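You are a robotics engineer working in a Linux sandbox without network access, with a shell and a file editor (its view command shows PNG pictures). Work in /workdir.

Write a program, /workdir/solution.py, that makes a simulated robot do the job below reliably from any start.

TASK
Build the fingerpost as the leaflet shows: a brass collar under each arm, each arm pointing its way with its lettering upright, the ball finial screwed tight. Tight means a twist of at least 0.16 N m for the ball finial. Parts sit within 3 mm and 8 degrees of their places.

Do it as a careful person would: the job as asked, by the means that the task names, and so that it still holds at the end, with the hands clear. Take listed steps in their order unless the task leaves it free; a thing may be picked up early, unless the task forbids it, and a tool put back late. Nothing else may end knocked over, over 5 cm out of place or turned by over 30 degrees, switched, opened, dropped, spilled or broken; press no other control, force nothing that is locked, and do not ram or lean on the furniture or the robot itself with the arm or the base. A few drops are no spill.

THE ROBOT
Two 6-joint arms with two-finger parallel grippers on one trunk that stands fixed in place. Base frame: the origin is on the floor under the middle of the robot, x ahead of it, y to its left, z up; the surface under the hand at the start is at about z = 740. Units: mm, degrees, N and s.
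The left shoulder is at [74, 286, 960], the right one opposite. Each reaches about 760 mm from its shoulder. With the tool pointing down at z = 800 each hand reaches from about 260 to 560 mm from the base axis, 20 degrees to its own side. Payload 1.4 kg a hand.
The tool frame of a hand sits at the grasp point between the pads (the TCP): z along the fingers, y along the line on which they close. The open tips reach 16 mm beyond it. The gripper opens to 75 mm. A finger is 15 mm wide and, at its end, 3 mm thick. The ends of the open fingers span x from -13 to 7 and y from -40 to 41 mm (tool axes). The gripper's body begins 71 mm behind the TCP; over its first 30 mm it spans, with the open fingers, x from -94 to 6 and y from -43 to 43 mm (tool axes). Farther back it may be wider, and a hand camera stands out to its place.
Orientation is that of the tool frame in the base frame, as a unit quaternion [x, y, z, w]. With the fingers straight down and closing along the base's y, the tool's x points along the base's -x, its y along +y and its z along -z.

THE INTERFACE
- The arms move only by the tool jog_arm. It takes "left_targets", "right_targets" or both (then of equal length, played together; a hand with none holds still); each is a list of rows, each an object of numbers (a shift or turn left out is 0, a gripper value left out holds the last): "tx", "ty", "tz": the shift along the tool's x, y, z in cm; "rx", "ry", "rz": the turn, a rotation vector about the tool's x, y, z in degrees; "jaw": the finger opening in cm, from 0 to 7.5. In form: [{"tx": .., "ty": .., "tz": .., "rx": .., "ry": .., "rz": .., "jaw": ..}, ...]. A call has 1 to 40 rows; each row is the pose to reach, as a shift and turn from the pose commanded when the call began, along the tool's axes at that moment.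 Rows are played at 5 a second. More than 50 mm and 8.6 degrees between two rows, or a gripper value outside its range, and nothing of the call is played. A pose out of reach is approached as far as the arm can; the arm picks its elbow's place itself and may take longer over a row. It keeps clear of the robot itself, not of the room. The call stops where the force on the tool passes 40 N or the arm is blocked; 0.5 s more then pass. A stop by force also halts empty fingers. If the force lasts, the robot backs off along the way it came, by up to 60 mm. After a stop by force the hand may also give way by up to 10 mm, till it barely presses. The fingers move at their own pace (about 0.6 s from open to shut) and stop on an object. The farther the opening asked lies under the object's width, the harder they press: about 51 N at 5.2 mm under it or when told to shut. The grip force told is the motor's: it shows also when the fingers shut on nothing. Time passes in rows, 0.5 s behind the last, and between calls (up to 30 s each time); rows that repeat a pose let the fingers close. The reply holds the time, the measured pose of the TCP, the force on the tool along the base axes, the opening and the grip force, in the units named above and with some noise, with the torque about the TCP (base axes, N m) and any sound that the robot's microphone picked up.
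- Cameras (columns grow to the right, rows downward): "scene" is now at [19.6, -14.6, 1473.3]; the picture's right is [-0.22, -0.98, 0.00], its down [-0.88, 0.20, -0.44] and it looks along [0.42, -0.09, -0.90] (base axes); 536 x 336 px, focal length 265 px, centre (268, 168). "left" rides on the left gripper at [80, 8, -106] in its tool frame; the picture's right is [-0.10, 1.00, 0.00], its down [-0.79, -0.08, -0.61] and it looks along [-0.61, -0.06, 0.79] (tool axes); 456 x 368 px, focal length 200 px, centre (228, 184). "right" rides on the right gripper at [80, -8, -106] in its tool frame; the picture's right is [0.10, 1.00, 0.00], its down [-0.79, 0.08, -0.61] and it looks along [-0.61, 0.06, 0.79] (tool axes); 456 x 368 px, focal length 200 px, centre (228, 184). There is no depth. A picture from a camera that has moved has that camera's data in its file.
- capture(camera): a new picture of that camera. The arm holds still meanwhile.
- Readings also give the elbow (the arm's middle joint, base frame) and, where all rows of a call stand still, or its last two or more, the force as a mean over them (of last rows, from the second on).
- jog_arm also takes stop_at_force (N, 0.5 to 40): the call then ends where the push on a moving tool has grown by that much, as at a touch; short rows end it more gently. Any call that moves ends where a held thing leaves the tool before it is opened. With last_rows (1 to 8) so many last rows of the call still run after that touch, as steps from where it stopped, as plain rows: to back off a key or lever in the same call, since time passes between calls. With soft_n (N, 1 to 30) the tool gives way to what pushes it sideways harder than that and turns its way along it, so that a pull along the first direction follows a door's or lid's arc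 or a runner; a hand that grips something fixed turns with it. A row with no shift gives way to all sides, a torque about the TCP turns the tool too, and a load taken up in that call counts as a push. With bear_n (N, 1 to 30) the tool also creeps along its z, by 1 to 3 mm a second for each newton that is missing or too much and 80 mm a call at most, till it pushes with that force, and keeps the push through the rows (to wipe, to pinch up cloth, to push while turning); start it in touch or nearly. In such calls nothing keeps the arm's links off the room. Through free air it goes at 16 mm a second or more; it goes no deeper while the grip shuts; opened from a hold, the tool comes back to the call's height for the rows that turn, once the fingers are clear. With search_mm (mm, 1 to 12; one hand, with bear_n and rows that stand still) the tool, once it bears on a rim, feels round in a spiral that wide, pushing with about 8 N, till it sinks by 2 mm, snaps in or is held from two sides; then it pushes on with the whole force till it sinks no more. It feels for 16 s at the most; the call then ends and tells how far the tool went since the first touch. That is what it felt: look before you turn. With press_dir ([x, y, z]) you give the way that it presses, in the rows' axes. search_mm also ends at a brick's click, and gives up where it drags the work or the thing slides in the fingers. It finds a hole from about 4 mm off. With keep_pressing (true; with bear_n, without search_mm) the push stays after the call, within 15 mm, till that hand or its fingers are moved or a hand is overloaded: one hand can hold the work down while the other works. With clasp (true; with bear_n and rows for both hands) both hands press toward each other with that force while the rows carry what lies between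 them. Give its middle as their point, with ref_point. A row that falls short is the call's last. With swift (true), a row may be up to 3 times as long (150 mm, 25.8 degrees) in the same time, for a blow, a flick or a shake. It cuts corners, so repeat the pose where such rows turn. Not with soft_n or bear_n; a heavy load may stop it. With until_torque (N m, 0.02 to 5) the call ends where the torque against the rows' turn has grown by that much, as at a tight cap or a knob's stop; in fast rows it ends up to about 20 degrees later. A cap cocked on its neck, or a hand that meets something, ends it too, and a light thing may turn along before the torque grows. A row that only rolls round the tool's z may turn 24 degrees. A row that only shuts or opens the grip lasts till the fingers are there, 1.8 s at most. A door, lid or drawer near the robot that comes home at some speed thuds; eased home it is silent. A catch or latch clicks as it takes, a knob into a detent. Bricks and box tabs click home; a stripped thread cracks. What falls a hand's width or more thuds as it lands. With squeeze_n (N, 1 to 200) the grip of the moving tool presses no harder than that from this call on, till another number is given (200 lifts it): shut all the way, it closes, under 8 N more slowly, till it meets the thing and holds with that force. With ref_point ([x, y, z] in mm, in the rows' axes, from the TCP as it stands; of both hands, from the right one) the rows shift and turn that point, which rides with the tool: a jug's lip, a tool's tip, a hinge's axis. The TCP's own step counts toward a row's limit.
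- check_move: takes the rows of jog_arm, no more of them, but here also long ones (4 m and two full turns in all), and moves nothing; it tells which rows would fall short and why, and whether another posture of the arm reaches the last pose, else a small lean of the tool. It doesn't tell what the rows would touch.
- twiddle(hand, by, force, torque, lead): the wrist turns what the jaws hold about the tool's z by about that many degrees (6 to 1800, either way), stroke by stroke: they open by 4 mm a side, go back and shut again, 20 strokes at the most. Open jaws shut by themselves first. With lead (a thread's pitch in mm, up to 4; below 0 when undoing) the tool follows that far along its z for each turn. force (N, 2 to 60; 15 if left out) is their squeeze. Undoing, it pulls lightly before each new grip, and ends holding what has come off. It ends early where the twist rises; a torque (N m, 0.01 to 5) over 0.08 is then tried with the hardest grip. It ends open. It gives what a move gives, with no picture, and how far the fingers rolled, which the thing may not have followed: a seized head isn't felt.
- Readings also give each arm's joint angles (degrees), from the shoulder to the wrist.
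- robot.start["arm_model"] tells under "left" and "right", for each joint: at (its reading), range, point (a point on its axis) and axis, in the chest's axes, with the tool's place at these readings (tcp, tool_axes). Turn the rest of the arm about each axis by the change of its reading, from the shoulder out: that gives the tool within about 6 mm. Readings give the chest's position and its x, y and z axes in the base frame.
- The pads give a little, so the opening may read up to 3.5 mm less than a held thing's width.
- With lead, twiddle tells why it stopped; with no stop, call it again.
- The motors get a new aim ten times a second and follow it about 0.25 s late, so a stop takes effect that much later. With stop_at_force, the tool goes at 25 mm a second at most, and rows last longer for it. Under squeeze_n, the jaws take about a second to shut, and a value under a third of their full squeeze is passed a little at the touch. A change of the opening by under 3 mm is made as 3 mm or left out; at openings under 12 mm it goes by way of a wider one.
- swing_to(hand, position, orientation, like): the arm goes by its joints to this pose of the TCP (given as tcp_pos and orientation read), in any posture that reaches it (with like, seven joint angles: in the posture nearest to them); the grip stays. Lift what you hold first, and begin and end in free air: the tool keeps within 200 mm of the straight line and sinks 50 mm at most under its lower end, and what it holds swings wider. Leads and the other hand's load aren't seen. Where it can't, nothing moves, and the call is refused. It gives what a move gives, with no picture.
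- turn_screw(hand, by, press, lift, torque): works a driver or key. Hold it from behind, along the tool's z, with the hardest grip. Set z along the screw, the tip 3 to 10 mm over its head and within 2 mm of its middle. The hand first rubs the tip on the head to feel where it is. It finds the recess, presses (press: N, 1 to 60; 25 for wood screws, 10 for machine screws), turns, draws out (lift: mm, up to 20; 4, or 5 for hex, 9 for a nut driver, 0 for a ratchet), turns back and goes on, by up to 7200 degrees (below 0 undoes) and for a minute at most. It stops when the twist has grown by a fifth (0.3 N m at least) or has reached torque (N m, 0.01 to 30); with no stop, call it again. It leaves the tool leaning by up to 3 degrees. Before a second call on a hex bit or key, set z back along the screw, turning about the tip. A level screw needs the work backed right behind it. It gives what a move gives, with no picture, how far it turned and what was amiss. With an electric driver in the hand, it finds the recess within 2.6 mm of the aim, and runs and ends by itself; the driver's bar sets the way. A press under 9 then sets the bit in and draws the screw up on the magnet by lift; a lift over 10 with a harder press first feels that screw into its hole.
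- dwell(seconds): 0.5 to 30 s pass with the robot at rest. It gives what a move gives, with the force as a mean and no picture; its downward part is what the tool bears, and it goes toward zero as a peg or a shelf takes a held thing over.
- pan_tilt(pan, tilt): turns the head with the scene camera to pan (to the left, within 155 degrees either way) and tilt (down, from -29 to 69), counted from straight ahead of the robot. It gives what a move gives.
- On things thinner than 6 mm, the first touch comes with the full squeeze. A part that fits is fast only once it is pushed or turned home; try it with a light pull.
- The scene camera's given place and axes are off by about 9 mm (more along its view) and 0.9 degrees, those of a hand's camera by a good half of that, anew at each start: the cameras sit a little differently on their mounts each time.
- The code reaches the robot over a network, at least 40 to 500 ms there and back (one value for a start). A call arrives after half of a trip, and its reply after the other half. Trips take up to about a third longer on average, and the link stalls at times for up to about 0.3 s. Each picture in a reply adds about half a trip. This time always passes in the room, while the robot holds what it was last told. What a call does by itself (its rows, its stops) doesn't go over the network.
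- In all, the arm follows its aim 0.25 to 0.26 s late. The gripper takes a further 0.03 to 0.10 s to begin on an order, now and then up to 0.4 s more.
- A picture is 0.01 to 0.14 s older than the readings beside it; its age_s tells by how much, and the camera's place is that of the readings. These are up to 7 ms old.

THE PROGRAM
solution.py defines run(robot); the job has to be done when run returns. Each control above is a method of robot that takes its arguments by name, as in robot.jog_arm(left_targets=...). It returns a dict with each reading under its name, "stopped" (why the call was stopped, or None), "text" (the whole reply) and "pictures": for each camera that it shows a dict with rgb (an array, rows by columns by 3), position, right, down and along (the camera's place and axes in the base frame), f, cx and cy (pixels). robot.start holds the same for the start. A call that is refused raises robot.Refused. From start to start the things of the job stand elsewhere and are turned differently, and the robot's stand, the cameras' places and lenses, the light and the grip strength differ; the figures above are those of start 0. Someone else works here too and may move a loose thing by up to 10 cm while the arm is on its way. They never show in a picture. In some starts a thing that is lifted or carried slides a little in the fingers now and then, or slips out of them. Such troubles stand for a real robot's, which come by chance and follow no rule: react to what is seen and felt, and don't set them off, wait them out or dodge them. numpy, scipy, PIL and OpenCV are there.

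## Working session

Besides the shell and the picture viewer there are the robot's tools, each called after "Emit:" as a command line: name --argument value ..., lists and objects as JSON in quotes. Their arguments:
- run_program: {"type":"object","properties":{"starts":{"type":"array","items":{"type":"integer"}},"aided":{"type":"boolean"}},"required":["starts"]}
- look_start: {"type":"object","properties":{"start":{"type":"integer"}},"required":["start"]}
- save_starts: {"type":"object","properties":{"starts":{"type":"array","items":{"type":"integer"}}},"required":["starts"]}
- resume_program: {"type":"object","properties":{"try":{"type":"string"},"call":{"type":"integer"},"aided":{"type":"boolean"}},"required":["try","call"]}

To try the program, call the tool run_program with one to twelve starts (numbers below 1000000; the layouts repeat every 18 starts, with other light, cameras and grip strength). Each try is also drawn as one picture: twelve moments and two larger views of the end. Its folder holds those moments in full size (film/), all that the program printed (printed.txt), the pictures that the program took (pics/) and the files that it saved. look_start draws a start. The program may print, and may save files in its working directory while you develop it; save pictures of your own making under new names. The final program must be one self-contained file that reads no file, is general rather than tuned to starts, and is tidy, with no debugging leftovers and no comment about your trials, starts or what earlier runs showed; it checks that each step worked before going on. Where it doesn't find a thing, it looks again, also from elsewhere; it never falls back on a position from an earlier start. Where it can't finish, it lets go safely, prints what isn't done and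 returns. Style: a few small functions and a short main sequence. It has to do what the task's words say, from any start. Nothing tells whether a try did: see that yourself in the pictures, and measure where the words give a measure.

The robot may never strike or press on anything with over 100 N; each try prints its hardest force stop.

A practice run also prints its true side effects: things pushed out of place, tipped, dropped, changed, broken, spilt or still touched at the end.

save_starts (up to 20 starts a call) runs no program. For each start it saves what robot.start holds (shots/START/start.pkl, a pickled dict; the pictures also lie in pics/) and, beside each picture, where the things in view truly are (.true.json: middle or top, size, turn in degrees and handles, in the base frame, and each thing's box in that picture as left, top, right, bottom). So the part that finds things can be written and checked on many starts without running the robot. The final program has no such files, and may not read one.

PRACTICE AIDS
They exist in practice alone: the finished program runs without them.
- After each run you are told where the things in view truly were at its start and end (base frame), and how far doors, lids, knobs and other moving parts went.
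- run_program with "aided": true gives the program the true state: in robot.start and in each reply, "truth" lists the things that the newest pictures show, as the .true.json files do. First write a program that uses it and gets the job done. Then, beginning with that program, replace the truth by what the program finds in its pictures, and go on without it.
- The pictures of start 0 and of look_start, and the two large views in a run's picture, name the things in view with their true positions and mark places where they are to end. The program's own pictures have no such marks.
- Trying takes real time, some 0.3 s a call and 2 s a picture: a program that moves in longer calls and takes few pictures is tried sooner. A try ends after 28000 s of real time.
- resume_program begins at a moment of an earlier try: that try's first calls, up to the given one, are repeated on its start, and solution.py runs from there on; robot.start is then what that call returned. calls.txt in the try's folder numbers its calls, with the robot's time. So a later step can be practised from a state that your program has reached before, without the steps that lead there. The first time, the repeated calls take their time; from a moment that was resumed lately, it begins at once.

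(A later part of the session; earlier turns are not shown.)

Emit:
run_program --starts '[1,3,4,5,6,8,10,12,13,14,16,17]' --aided true

```text
start 1: the program ran to its end; ended at 1723 s after 743 calls; force stops 0; side effects: none; picture: runs/038_start1/film.png
truly, at the start (base frame, mm): iron signpost foot middle [416.0, 42.0, 762.0], turned -14.0 degrees; square post middle [388.0, -240.0, 758.0], turned 90.0 degrees; brass collar middle [286.0, -299.0, 750.0], turned 2.0 degrees; blue sign arm middle [440.0, 374.0, 757.0], turned -94.0 degrees; brass collar middle [298.0, -370.0, 750.0], turned 90.0 degrees; yellow sign arm middle [267.0, 386.0, 757.0], turned -94.0 degrees; brass collar middle [388.0, -310.0, 750.0], turned 90.0 degrees; green sign arm middle [503.0, 343.0, 757.0], turned 95.0 degrees; brass collar middle [388.0, -370.0, 750.0], turned 90.0 degrees; red sign arm middle [325.0, 382.0, 757.0], turned -94.0 degrees; brass collar middle [341.0, -296.0, 750.0], turned -21.0 degrees; white sign arm middle [383.0, 378.0, 757.0], turned -94.0 degrees; ball finial middle [660.0, -219.0, 755.0], turned -79.0 degrees; collar tray middle [388.0, -305.0, 746.0], turned -90.0 degrees; sign arm tray middle [382.0, 377.0, 746.0], turned -94.0 degrees; fingerpost leaflet middle [698.0, 143.0, 873.0], turned -87.0 degrees
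truly, at the end (base frame, mm): iron signpost foot middle [382.0, -1.0, 762.0], turned -1.0 degrees; brass collar middle [382.0, -2.0, 942.0], turned 179.0 degrees; yellow sign arm middle [323.0, 0.0, 847.0], turned 179.0 degrees; green sign arm middle [380.0, -61.0, 885.0], turned -91.0 degrees; red sign arm middle [440.0, -3.0, 923.0], turned -1.0 degrees; white sign arm middle [322.0, -1.0, 960.0], turned 179.0 degrees; ball finial middle [381.0, -2.0, 996.0], turned 111.0 degrees; sign arm tray middle [380.0, 380.0, 746.0], turned -94.0 degrees; collar tray middle [389.0, -305.0, 746.0], turned -90.0 degrees; orange t-shirt middle [547.0, -590.0, 775.0], its own corners (two of the hem, then the upper outer ends) [[466.0, -585.0, 742.0], [542.0, -567.0, 741.0], [563.0, -688.0, 741.0], [486.0, -517.0, 743.0]], the middle of its top edge [639.0, -643.0, 742.0], 17% lying open
The fingerpost is built.

start 3: the program ran to its end; ended at 1645 s after 774 calls; force stops 0; side effects: none; picture: runs/038_start3/film.png
truly, at the start (base frame, mm): iron signpost foot middle [513.0, -17.0, 762.0], turned 157.0 degrees; square post middle [488.0, -290.0, 758.0], turned 90.0 degrees; brass collar middle [631.0, -177.0, 746.0], turned 46.0 degrees; blue sign arm middle [537.0, 346.0, 757.0], turned -89.0 degrees; brass collar middle [398.0, -420.0, 750.0], turned 90.0 degrees; yellow sign arm middle [363.0, 343.0, 757.0], turned -89.0 degrees; brass collar middle [488.0, -360.0, 750.0], turned 90.0 degrees; brass collar middle [488.0, -420.0, 750.0], turned 90.0 degrees; red sign arm middle [421.0, 344.0, 757.0], turned -89.0 degrees; brass collar middle [403.0, -134.0, 746.0], turned 63.0 degrees; white sign arm middle [479.0, 345.0, 757.0],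 turned -89.0 degrees; ball finial middle [627.0, -440.0, 759.0], turned 85.0 degrees; sign arm tray middle [479.0, 344.0, 746.0], turned -89.0 degrees; collar tray middle [488.0, -355.0, 746.0], turned -90.0 degrees
truly, at the end (base frame, mm): iron signpost foot middle [382.0, 0.0, 762.0], turned 179.0 degrees; square post middle [382.0, 0.0, 869.0], turned 180.0 degrees; brass collar middle [382.0, 0.0, 828.0], turned 90.0 degrees; blue sign arm middle [323.0, 0.0, 809.0], turned 179.0 degrees; brass collar middle [382.0, 0.0, 904.0], turned -179.0 degrees; yellow sign arm middle [441.0, -1.0, 847.0], turned -1.0 degrees; brass collar middle [382.0, 0.0, 866.0], turned 152.0 degrees; green sign arm middle [382.0, 59.0, 885.0], turned 89.0 degrees; brass collar middle [382.0, 0.0, 942.0], turned 123.0 degrees; red sign arm middle [323.0, 0.0, 923.0], turned 180.0 degrees; brass collar middle [382.0, 0.0, 790.0], turned 17.0 degrees; white sign arm middle [441.0, 0.0, 960.0], turned 0.0 degrees; ball finial middle [382.0, 0.0, 996.0], turned -163.0 degrees; sign arm tray middle [480.0, 344.0, 746.0], turned -89.0 degrees; collar tray middle [490.0, -355.0, 746.0], turned -90.0 degrees; orange t-shirt middle [647.0, -640.0, 775.0], its own corners (two of the hem, then the upper outer ends) [[566.0, -635.0, 742.0], [642.0, -617.0, 741.0], [663.0, -738.0, 741.0], [586.0, -567.0, 743.0]], the middle of its top edge [739.0, -693.0, 742.0], 17% lying open
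fit the blue arm: the blue part is not where it was
The fingerpost is built.

start 4: the program ran to its end; ended at 1628 s after 755 calls; force stops 0; side effects: none; picture: runs/038_start4/film.png
truly, at the start (base frame, mm): iron signpost foot middle [441.0, 95.0, 762.0], turned 28.0 degrees; square post middle [438.0, -290.0, 758.0], turned 90.0 degrees; brass collar middle [507.0, -142.0, 746.0], turned -21.0 degrees; blue sign arm middle [500.0, 346.0, 757.0], turned -87.0 degrees; brass collar middle [348.0, -420.0, 750.0], turned 90.0 degrees; yellow sign arm middle [326.0, 338.0, 757.0], turned -87.0 degrees; brass collar middle [438.0, -360.0, 750.0], turned 90.0 degrees; green sign arm middle [625.0, 165.0, 753.0], turned -108.0 degrees; brass collar middle [438.0, -420.0, 750.0], turned 90.0 degrees; red sign arm middle [384.0, 341.0, 757.0], turned -87.0 degrees; brass collar middle [438.0, -193.0, 746.0], turned -146.0 degrees; white sign arm middle [442.0, 343.0, 757.0], turned -87.0 degrees; ball finial middle [571.0, -445.0, 759.0], turned -1.0 degrees; collar tray middle [438.0, -355.0, 746.0], turned -90.0 degrees; sign arm tray middle [442.0, 342.0, 746.0], turned -87.0 degrees; orange t-shirt middle [597.0, -640.0, 775.0], its own corners (two of the hem, then the upper outer ends) [[516.0, -635.0, 742.0], [592.0, -617.0, 741.0], [613.0, -738.0, 741.0], [536.0, -567.0, 743.0]], the middle of its top edge [689.0, -693.0, 742.0], 17% lying open
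truly, at the end (base frame, mm): iron signpost foot middle [383.0, -1.0, 762.0], turned 0.0 degrees; square post middle [383.0, -1.0, 869.0], turned -180.0 degrees; brass collar middle [383.0, -1.0, 790.0], turned 1.0 degrees; blue sign arm middle [442.0, -1.0, 809.0], turned 0.0 degrees; brass collar middle [383.0, 0.0, 904.0], turned -143.0 degrees; yellow sign arm middle [324.0, -1.0, 847.0], turned -180.0 degrees; brass collar middle [383.0, -1.0, 866.0], turned -167.0 degrees; green sign arm middle [383.0, -60.0, 885.0], turned -90.0 degrees; brass collar middle [383.0, -1.0, 942.0], turned 165.0 degrees; red sign arm middle [442.0, 0.0, 923.0], turned 0.0 degrees; brass collar middle [383.0, -1.0, 828.0], turned -71.0 degrees; white sign arm middle [324.0, -2.0, 960.0], turned -179.0 degrees; ball finial middle [383.0, -1.0, 996.0], turned -85.0 degrees; collar tray middle [440.0, -356.0, 746.0], turned -90.0 degrees; sign arm tray middle [443.0, 343.0, 746.0], turned -87.0 degrees; orange t-shirt middle [597.0, -640.0, 775.0], its own corners (two of the hem, then the upper outer ends) [[516.0, -635.0, 742.0], [592.0, -617.0, 741.0], [613.0, -738.0, 741.0], [536.0, -567.0, 743.0]], the middle of its top edge [689.0, -693.0, 742.0], 17% lying open
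The fingerpost is built.

start 5: the program ran to its end; ended at 1619 s after 816 calls; force stops 0; side effects: none; picture: runs/038_start5/film.png
truly, at the start (base frame, mm): iron signpost foot middle [446.0, 21.0, 762.0], turned 11.0 degrees; square post middle [388.0, -240.0, 758.0], turned 90.0 degrees; brass collar middle [321.0, -320.0, 750.0], turned -163.0 degrees; blue sign arm middle [445.0, 369.0, 757.0], turned -90.0 degrees; brass collar middle [298.0, -370.0, 750.0], turned 90.0 degrees; yellow sign arm middle [271.0, 371.0, 757.0], turned -90.0 degrees; brass collar middle [388.0, -310.0, 750.0], turned 90.0 degrees; green sign arm middle [552.0, 235.0, 753.0], turned -151.0 degrees; brass collar middle [388.0, -370.0, 750.0], turned 90.0 degrees; red sign arm middle [329.0, 370.0, 757.0], turned -90.0 degrees; brass collar middle [543.0, -173.0, 746.0], turned -5.0 degrees; white sign arm middle [387.0, 370.0, 757.0], turned -90.0 degrees; ball finial middle [579.0, -346.0, 755.0], turned -10.0 degrees; collar tray middle [388.0, -305.0, 746.0], turned -90.0 degrees; sign arm tray middle [387.0, 369.0, 746.0], turned -90.0 degrees; orange t-shirt middle [547.0, -590.0, 775.0], its own corners (two of the hem, then the upper outer ends) [[466.0, -585.0, 742.0], [542.0, -567.0, 741.0], [563.0, -688.0, 741.0], [486.0, -517.0, 743.0]], the middle of its top edge [639.0, -643.0, 742.0], 17% lying open
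truly, at the end (base frame, mm): iron signpost foot middle [383.0, 1.0, 762.0], turned 0.0 degrees; square post middle [382.0, 1.0, 869.0], turned -179.0 degrees; brass collar middle [383.0, 1.0, 866.0], turned -73.0 degrees; blue sign arm middle [442.0, 1.0, 809.0], turned 0.0 degrees; brass collar middle [383.0, 1.0, 942.0], turned 178.0 degrees; yellow sign arm middle [324.0, 1.0, 847.0], turned -180.0 degrees; brass collar middle [382.0, 1.0, 828.0], turned -177.0 degrees; green sign arm middle [383.0, -58.0, 885.0], turned -90.0 degrees; brass collar middle [383.0, 1.0, 904.0], turned -175.0 degrees; red sign arm middle [442.0, 1.0, 923.0], turned 0.0 degrees; brass collar middle [383.0, 1.0, 790.0], turned -63.0 degrees; white sign arm middle [323.0, 0.0, 960.0], turned -179.0 degrees; ball finial middle [382.0, 1.0, 996.0], turned -75.0 degrees; sign arm tray middle [387.0, 369.0, 746.0], turned -90.0 degrees; collar tray middle [388.0, -305.0, 746.0], turned -90.0 degrees; orange t-shirt middle [547.0, -590.0, 775.0], its own corners (two of the hem, then the upper outer ends) [[466.0, -585.0, 742.0], [542.0, -567.0, 741.0], [563.0, -688.0, 741.0], [486.0, -517.0, 743.0]], the middle of its top edge [639.0, -643.0, 742.0], 17% lying open
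find the parts: the pictures of the foot do not agree
The fingerpost is built.

start 6: the program ran to its end; ended at 1566 s after 756 calls; force stops 0; side effects: none; picture: runs/038_start6/film.png
truly, at the start (base frame, mm): iron signpost foot middle [520.0, -58.0, 762.0], turned -103.0 degrees; square post middle [488.0, -330.0, 758.0], turned 88.0 degrees; blue sign arm middle [541.0, 231.0, 757.0], turned -90.0 degrees; brass collar middle [393.0, -456.0, 750.0], turned 88.0 degrees; yellow sign arm middle [367.0, 229.0, 757.0], turned -90.0 degrees; brass collar middle [485.0, -400.0, 750.0], turned 88.0 degrees; green sign arm middle [742.0, 229.0, 753.0], turned 26.0 degrees; brass collar middle [483.0, -460.0, 750.0], turned 88.0 degrees; red sign arm middle [425.0, 230.0, 757.0], turned -90.0 degrees; brass collar middle [594.0, -388.0, 750.0], turned 105.0 degrees; white sign arm middle [483.0, 230.0, 757.0], turned -90.0 degrees; ball finial middle [758.0, -323.0, 755.0], turned -173.0 degrees; collar tray middle [485.0, -395.0, 746.0], turned -92.0 degrees; sign arm tray middle [483.0, 229.0, 746.0], turned -90.0 degrees
truly, at the end (base frame, mm): iron signpost foot middle [390.0, -1.0, 762.0], turned -89.0 degrees; square post middle [390.0, -1.0, 869.0], turned -178.0 degrees; brass collar middle [390.0, -2.0, 790.0], turned 71.0 degrees; blue sign arm middle [391.0, -60.0, 809.0], turned -89.0 degrees; brass collar middle [390.0, -2.0, 904.0], turned -174.0 degrees; yellow sign arm middle [386.0, 58.0, 847.0], turned 93.0 degrees; brass collar middle [390.0, -1.0, 828.0], turned 172.0 degrees; green sign arm middle [331.0, -4.0, 885.0], turned -178.0 degrees; brass collar middle [390.0, -2.0, 942.0], turned -148.0 degrees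; red sign arm middle [392.0, -61.0, 923.0], turned -87.0 degrees; brass collar middle [390.0, -2.0, 866.0], turned 158.0 degrees; white sign arm middle [387.0, 57.0, 960.0], turned 92.0 degrees; ball finial middle [390.0, -2.0, 996.0], turned -154.0 degrees; collar tray middle [485.0, -395.0, 746.0], turned -92.0 degrees; sign arm tray middle [483.0, 229.0, 746.0], turned -90.0 degrees
The fingerpost is built.

start 8: the program ran to its end; ended at 1649 s after 687 calls; force stops 0; side effects: none; picture: runs/038_start8/film.png
truly, at the start (base frame, mm): iron signpost foot middle [442.0, -6.0, 762.0], turned 86.0 degrees; square post middle [388.0, -290.0, 758.0], turned 90.0 degrees; brass collar middle [292.0, -325.0, 750.0], turned -99.0 degrees; blue sign arm middle [441.0, 302.0, 757.0], turned -91.0 degrees; brass collar middle [298.0, -420.0, 750.0], turned 90.0 degrees; yellow sign arm middle [267.0, 306.0, 757.0], turned -91.0 degrees; brass collar middle [388.0, -360.0, 750.0], turned 90.0 degrees; green sign arm middle [674.0, 285.0, 753.0], turned 26.0 degrees; brass collar middle [388.0, -420.0, 750.0], turned 90.0 degrees; red sign arm middle [325.0, 305.0, 757.0], turned -91.0 degrees; brass collar middle [461.0, -185.0, 746.0], turned -161.0 degrees; white sign arm middle [383.0, 303.0, 757.0], turned -91.0 degrees; ball finial middle [582.0, -270.0, 755.0], turned -104.0 degrees; sign arm tray middle [383.0, 302.0, 746.0], turned -91.0 degrees; collar tray middle [388.0, -355.0, 746.0], turned -90.0 degrees
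truly, at the end (base frame, mm): iron signpost foot middle [384.0, 2.0, 762.0], turned 0.0 degrees; square post middle [384.0, 2.0, 869.0], turned -179.0 degrees; brass collar middle [384.0, 2.0, 828.0], turned -145.0 degrees; blue sign arm middle [443.0, 2.0, 809.0], turned 0.0 degrees; brass collar middle [384.0, 2.0, 942.0], turned -171.0 degrees; yellow sign arm middle [325.0, 2.0, 847.0], turned -180.0 degrees; brass collar middle [384.0, 2.0, 866.0], turned 167.0 degrees; green sign arm middle [384.0, -57.0, 885.0], turned -90.0 degrees; brass collar middle [384.0, 2.0, 904.0], turned 175.0 degrees; red sign arm middle [443.0, 2.0, 923.0], turned 0.0 degrees; brass collar middle [384.0, 2.0, 790.0], turned -127.0 degrees; white sign arm middle [325.0, 1.0, 959.0], turned -179.0 degrees; ball finial middle [383.0, 2.0, 996.0], turned -86.0 degrees; collar tray middle [390.0, -349.0, 746.0], turned -90.0 degrees; sign arm tray middle [384.0, 302.0, 746.0], turned -91.0 degrees; orange t-shirt middle [547.0, -640.0, 775.0], its own corners (two of the hem, then the upper outer ends) [[466.0, -635.0, 742.0], [542.0, -617.0, 741.0], [563.0, -738.0, 741.0], [486.0, -567.0, 743.0]], the middle of its top edge [639.0, -693.0, 742.0], 17% lying open
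The fingerpost is built.

start 10: the program ran to its end; ended at 1506 s after 720 calls; force stops 0; side effects: none; picture: runs/038_start10/film.png
truly, at the start (base frame, mm): iron signpost foot middle [374.0, 92.0, 762.0], turned -58.0 degrees; square post middle [438.0, -290.0, 758.0], turned 90.0 degrees; brass collar middle [334.0, -258.0, 750.0], turned -92.0 degrees; blue sign arm middle [496.0, 316.0, 757.0], turned -90.0 degrees; brass collar middle [348.0, -420.0, 750.0], turned 90.0 degrees; yellow sign arm middle [322.0, 316.0, 757.0], turned -90.0 degrees; brass collar middle [438.0, -360.0, 750.0], turned 90.0 degrees; green sign arm middle [744.0, 393.0, 753.0], turned 9.0 degrees; brass collar middle [438.0, -420.0, 750.0], turned 90.0 degrees; red sign arm middle [380.0, 316.0, 757.0], turned -90.0 degrees; brass collar middle [457.0, -183.0, 746.0], turned -90.0 degrees; white sign arm middle [438.0, 316.0, 757.0], turned -90.0 degrees; ball finial middle [752.0, -253.0, 755.0], turned 130.0 degrees; collar tray middle [438.0, -355.0, 746.0], turned -90.0 degrees; sign arm tray middle [438.0, 315.0, 746.0], turned -90.0 degrees; orange t-shirt middle [597.0, -640.0, 775.0], its own corners (two of the hem, then the upper outer ends) [[517.0, -635.0, 742.0], [592.0, -617.0, 741.0], [614.0, -738.0, 741.0], [537.0, -567.0, 743.0]], the middle of its top edge [689.0, -692.0, 742.0], 17% lying open
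truly, at the end (base frame, mm): iron signpost foot middle [380.0, -1.0, 762.0], turned 0.0 degrees; yellow sign arm middle [321.0, -1.0, 847.0], turned -180.0 degrees; green sign arm middle [380.0, -60.0, 885.0], turned -90.0 degrees; brass collar middle [380.0, -2.0, 942.0], turned 160.0 degrees; red sign arm middle [439.0, -1.0, 923.0], turned 0.0 degrees; white sign arm middle [321.0, -2.0, 960.0], turned -179.0 degrees; ball finial middle [380.0, -1.0, 996.0], turned 83.0 degrees; collar tray middle [439.0, -355.0, 746.0], turned -90.0 degrees; sign arm tray middle [438.0, 315.0, 746.0], turned -90.0 degrees; orange t-shirt middle [597.0, -640.0, 775.0], its own corners (two of the hem, then the upper outer ends) [[517.0, -635.0, 742.0], [592.0, -617.0, 741.0], [614.0, -738.0, 741.0], [537.0, -567.0, 743.0]], the middle of its top edge [689.0, -692.0, 742.0], 17% lying open
The fingerpost is built.

start 12: the program ran to its end; ended at 1786 s after 775 calls; force stops 0; side effects: none; picture: runs/038_start12/film.png
truly, at the start (base frame, mm): iron signpost foot middle [586.0, 40.0, 762.0], turned 62.0 degrees; square post middle [488.0, -190.0, 758.0], turned 90.0 degrees; brass collar middle [402.0, -52.0, 746.0], turned 146.0 degrees; blue sign arm middle [550.0, 430.0, 757.0], turned -85.0 degrees; brass collar middle [398.0, -320.0, 750.0], turned 90.0 degrees; yellow sign arm middle [377.0, 414.0, 757.0], turned -85.0 degrees; brass collar middle [488.0, -260.0, 750.0], turned 90.0 degrees; green sign arm middle [608.0, 436.0, 757.0], turned -85.0 degrees; brass collar middle [488.0, -320.0, 750.0], turned 90.0 degrees; red sign arm middle [435.0, 419.0, 757.0], turned -85.0 degrees; brass collar middle [485.0, -95.0, 746.0],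 turned -48.0 degrees; white sign arm middle [492.0, 425.0, 757.0], turned -85.0 degrees; ball finial middle [690.0, -183.0, 755.0], turned 97.0 degrees; sign arm tray middle [492.0, 424.0, 746.0], turned -85.0 degrees; collar tray middle [488.0, -255.0, 746.0], turned -90.0 degrees; orange t-shirt middle [647.0, -540.0, 775.0], its own corners (two of the hem, then the upper outer ends) [[567.0, -535.0, 742.0], [642.0, -517.0, 741.0], [664.0, -638.0, 741.0], [586.0, -467.0, 743.0]], the middle of its top edge [739.0, -592.0, 742.0], 17% lying open
truly, at the end (base frame, mm): iron signpost foot middle [395.0, 69.0, 762.0], turned 89.0 degrees; blue sign arm middle [396.0, 128.0, 809.0], turned 89.0 degrees; brass collar middle [395.0, 69.0, 904.0], turned -150.0 degrees; yellow sign arm middle [394.0, 10.0, 847.0], turned -91.0 degrees; green sign arm middle [454.0, 68.0, 885.0], turned -1.0 degrees; brass collar middle [395.0, 69.0, 942.0], turned -139.0 degrees; red sign arm middle [396.0, 128.0, 923.0], turned 89.0 degrees; white sign arm middle [394.0, 10.0, 960.0], turned -91.0 degrees; ball finial middle [395.0, 69.0, 996.0], turned 16.0 degrees; sign arm tray middle [493.0, 424.0, 746.0], turned -85.0 degrees; collar tray middle [489.0, -254.0, 746.0], turned -90.0 degrees; orange t-shirt middle [647.0, -540.0, 775.0], its own corners (two of the hem, then the upper outer ends) [[567.0, -535.0, 742.0], [642.0, -517.0, 741.0], [664.0, -638.0, 741.0], [586.0, -467.0, 743.0]], the middle of its top edge [739.0, -592.0, 742.0], 17% lying open
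The fingerpost is built.

start 13: the program ran to its end; ended at 1783 s after 823 calls; force stops 0; side effects: none; picture: runs/038_start13/film.png
truly, at the start (base frame, mm): iron signpost foot middle [533.0, 153.0, 762.0], turned 133.0 degrees; square post middle [488.0, -190.0, 758.0], turned 90.0 degrees; brass collar middle [560.0, -229.0, 750.0], turned -68.0 degrees; blue sign arm middle [541.0, 387.0, 757.0], turned -86.0 degrees; brass collar middle [398.0, -320.0, 750.0], turned 90.0 degrees; yellow sign arm middle [368.0, 374.0, 757.0], turned -86.0 degrees; brass collar middle [488.0, -260.0, 750.0], turned 90.0 degrees; green sign arm middle [643.0, 510.0, 753.0], turned 136.0 degrees; brass collar middle [488.0, -320.0, 750.0], turned 90.0 degrees; red sign arm middle [426.0, 378.0, 757.0], turned -86.0 degrees; brass collar middle [464.0, -85.0, 746.0], turned 17.0 degrees; white sign arm middle [484.0, 383.0, 757.0], turned -86.0 degrees; ball finial middle [627.0, -343.0, 759.0], turned 177.0 degrees; collar tray middle [488.0, -255.0, 746.0], turned -90.0 degrees; sign arm tray middle [484.0, 382.0, 746.0], turned -86.0 degrees; orange t-shirt middle [647.0, -540.0, 775.0], its own corners (two of the hem, then the upper outer ends) [[567.0, -535.0, 742.0], [642.0, -517.0, 741.0], [664.0, -638.0, 741.0], [586.0, -467.0, 743.0]], the middle of its top edge [739.0, -592.0, 742.0], 17% lying open
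truly, at the end (base frame, mm): iron signpost foot middle [382.0, 22.0, 762.0], turned 179.0 degrees; blue sign arm middle [323.0, 23.0, 809.0], turned 179.0 degrees; green sign arm middle [382.0, 82.0, 885.0], turned 90.0 degrees; brass collar middle [382.0, 23.0, 942.0], turned 134.0 degrees; red sign arm middle [323.0, 22.0, 923.0], turned -180.0 degrees; white sign arm middle [441.0, 24.0, 960.0], turned 1.0 degrees; ball finial middle [382.0, 23.0, 996.0], turned 101.0 degrees; sign arm tray middle [484.0, 382.0, 746.0], turned -86.0 degrees; collar tray middle [490.0, -254.0, 746.0], turned -90.0 degrees; orange t-shirt middle [647.0, -540.0, 775.0], its own corners (two of the hem, then the upper outer ends) [[567.0, -535.0, 742.0], [642.0, -517.0, 741.0], [664.0, -638.0, 741.0], [586.0, -467.0, 743.0]], the middle of its top edge [739.0, -592.0, 742.0], 17% lying open
screw the finial tight: no way to take the finial part
The fingerpost is built.

start 14: the program ran to its end; ended at 1686 s after 858 calls; force stops 0; side effects: none; picture: runs/038_start14/film.png
truly, at the start (base frame, mm): iron signpost foot middle [527.0, 150.0, 762.0], turned -87.0 degrees; square post middle [501.0, -181.0, 758.0], turned 94.0 degrees; brass collar middle [643.0, -163.0, 750.0], turned 171.0 degrees; blue sign arm middle [537.0, 436.0, 757.0], turned -90.0 degrees; brass collar middle [420.0, -317.0, 750.0], turned 94.0 degrees; yellow sign arm middle [363.0, 436.0, 757.0], turned -90.0 degrees; brass collar middle [506.0, -251.0, 750.0], turned 94.0 degrees; green sign arm middle [738.0, 338.0, 753.0], turned -107.0 degrees; brass collar middle [510.0, -311.0, 750.0], turned 94.0 degrees; red sign arm middle [421.0, 436.0, 757.0], turned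 -90.0 degrees; brass collar middle [513.0, -57.0, 746.0], turned -13.0 degrees; white sign arm middle [479.0, 436.0, 757.0], turned -90.0 degrees; ball finial middle [642.0, -279.0, 759.0], turned -87.0 degrees; sign arm tray middle [479.0, 435.0, 746.0], turned -90.0 degrees; collar tray middle [505.0, -246.0, 746.0], turned -86.0 degrees; orange t-shirt middle [647.0, -540.0, 775.0], its own corners (two of the hem, then the upper outer ends) [[567.0, -535.0, 742.0], [642.0, -517.0, 741.0], [664.0, -638.0, 741.0], [586.0, -467.0, 743.0]], the middle of its top edge [739.0, -592.0, 742.0], 17% lying open
truly, at the end (base frame, mm): iron signpost foot middle [385.0, -2.0, 762.0], turned -91.0 degrees; blue sign arm middle [384.0, -61.0, 809.0], turned -91.0 degrees; yellow sign arm middle [386.0, 57.0, 847.0], turned 89.0 degrees; green sign arm middle [326.0, -1.0, 885.0], turned 179.0 degrees; brass collar middle [385.0, -2.0, 942.0], turned -153.0 degrees; red sign arm middle [384.0, -61.0, 923.0], turned -91.0 degrees; white sign arm middle [385.0, 57.0, 960.0], turned 90.0 degrees; ball finial middle [385.0, -2.0, 996.0], turned 143.0 degrees; sign arm tray middle [479.0, 435.0, 746.0], turned -90.0 degrees; orange t-shirt middle [647.0, -540.0, 775.0], its own corners (two of the hem, then the upper outer ends) [[567.0, -535.0, 742.0], [642.0, -517.0, 741.0], [664.0, -638.0, 741.0], [586.0, -467.0, 743.0]], the middle of its top edge [739.0, -592.0, 742.0], 17% lying open; collar tray middle [506.0, -246.0, 746.0], turned -86.0 degrees
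fit the post: the stud of the post is not seen
fit the blue arm: the right arm falls short
The fingerpost is built.

start 16: the program ran to its end; ended at 1686 s after 808 calls; force stops 0; side effects: none; picture: runs/038_start16/film.png
truly, at the start (base frame, mm): iron signpost foot middle [462.0, -4.0, 762.0], turned -12.0 degrees; square post middle [452.0, -193.0, 758.0], turned 93.0 degrees; brass collar middle [334.0, -37.0, 746.0], turned 78.0 degrees; blue sign arm middle [490.0, 409.0, 757.0], turned -101.0 degrees; brass collar middle [369.0, -328.0, 750.0], turned 93.0 degrees; yellow sign arm middle [319.0, 443.0, 757.0], turned -101.0 degrees; brass collar middle [456.0, -263.0, 750.0], turned 93.0 degrees; green sign arm middle [562.0, 380.0, 757.0], turned 75.0 degrees; brass collar middle [459.0, -323.0, 750.0], turned 93.0 degrees; red sign arm middle [376.0, 432.0, 757.0], turned -101.0 degrees; brass collar middle [537.0, -105.0, 746.0], turned 95.0 degrees; white sign arm middle [433.0, 420.0, 757.0], turned -101.0 degrees; ball finial middle [594.0, -341.0, 759.0], turned 44.0 degrees; collar tray middle [456.0, -258.0, 746.0], turned -87.0 degrees; sign arm tray middle [433.0, 419.0, 746.0], turned -101.0 degrees
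truly, at the end (base frame, mm): iron signpost foot middle [421.0, -2.0, 762.0], turned -89.0 degrees; square post middle [421.0, -1.0, 869.0], turned 92.0 degrees; brass collar middle [421.0, -2.0, 790.0], turned 68.0 degrees; blue sign arm middle [422.0, -61.0, 809.0], turned -89.0 degrees; brass collar middle [420.0, -2.0, 904.0], turned -178.0 degrees; yellow sign arm middle [419.0, 57.0, 847.0], turned 91.0 degrees; brass collar middle [420.0, -2.0, 866.0], turned 148.0 degrees; green sign arm middle [362.0, -4.0, 885.0], turned -178.0 degrees; brass collar middle [420.0, -2.0, 942.0], turned -125.0 degrees; red sign arm middle [423.0, -60.0, 923.0], turned -88.0 degrees; brass collar middle [420.0, -1.0, 828.0], turned 74.0 degrees; white sign arm middle [417.0, 57.0, 960.0], turned 93.0 degrees; ball finial middle [421.0, -1.0, 996.0], turned -100.0 degrees; sign arm tray middle [434.0, 419.0, 746.0], turned -101.0 degrees; orange t-shirt middle [597.0, -540.0, 775.0], its own corners (two of the hem, then the upper outer ends) [[516.0, -535.0, 742.0], [592.0, -517.0, 741.0], [613.0, -638.0, 741.0], [536.0, -467.0, 743.0]], the middle of its top edge [689.0, -593.0, 742.0], 17% lying open; collar tray middle [457.0, -258.0, 746.0], turned -87.0 degrees
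fit the collar under the yellow arm: the collar part is not where it was
The fingerpost is built.

start 17: the program ran to its end; ended at 1706 s after 743 calls; force stops 0; side effects: none; picture: runs/038_start17/film.png
truly, at the start (base frame, mm): iron signpost foot middle [529.0, -65.0, 762.0], turned 49.0 degrees; square post middle [438.0, -340.0, 758.0], turned 90.0 degrees; brass collar middle [511.0, -184.0, 746.0], turned -153.0 degrees; blue sign arm middle [494.0, 268.0, 757.0], turned -89.0 degrees; brass collar middle [348.0, -470.0, 750.0], turned 90.0 degrees; yellow sign arm middle [320.0, 265.0, 757.0], turned -89.0 degrees; brass collar middle [438.0, -410.0, 750.0], turned 90.0 degrees; green sign arm middle [632.0, 131.0, 753.0], turned -95.0 degrees; brass collar middle [438.0, -470.0, 750.0], turned 90.0 degrees; red sign arm middle [378.0, 266.0, 757.0], turned -89.0 degrees; brass collar middle [430.0, -193.0, 746.0], turned 77.0 degrees; white sign arm middle [436.0, 267.0, 757.0], turned -89.0 degrees; ball finial middle [635.0, -312.0, 755.0], turned -44.0 degrees; sign arm tray middle [436.0, 266.0, 746.0], turned -89.0 degrees; collar tray middle [438.0, -405.0, 746.0], turned -90.0 degrees
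truly, at the end (base frame, mm): iron signpost foot middle [387.0, 2.0, 762.0], turned 0.0 degrees; square post middle [387.0, 2.0, 869.0], turned -179.0 degrees; brass collar middle [387.0, 2.0, 828.0], turned -130.0 degrees; blue sign arm middle [446.0, 2.0, 809.0], turned 0.0 degrees; brass collar middle [387.0, 2.0, 904.0], turned -141.0 degrees; yellow sign arm middle [328.0, 2.0, 847.0], turned -180.0 degrees; brass collar middle [387.0, 2.0, 866.0], turned -168.0 degrees; green sign arm middle [388.0, -57.0, 885.0], turned -90.0 degrees; brass collar middle [388.0, 2.0, 942.0], turned 165.0 degrees; red sign arm middle [446.0, 2.0, 923.0], turned 0.0 degrees; brass collar middle [387.0, 2.0, 790.0], turned 159.0 degrees; white sign arm middle [328.0, 1.0, 960.0], turned -179.0 degrees; ball finial middle [387.0, 2.0, 996.0], turned -50.0 degrees; collar tray middle [439.0, -405.0, 746.0], turned -90.0 degrees; sign arm tray middle [436.0, 266.0, 746.0], turned -89.0 degrees; orange t-shirt middle [597.0, -690.0, 775.0], its own corners (two of the hem, then the upper outer ends) [[517.0, -685.0, 742.0], [592.0, -667.0, 741.0], [614.0, -788.0, 741.0], [537.0, -617.0, 743.0]], the middle of its top edge [689.0, -742.0, 742.0], 17% lying open
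fit the post: the foot part is not where it was
The fingerpost is built.
```

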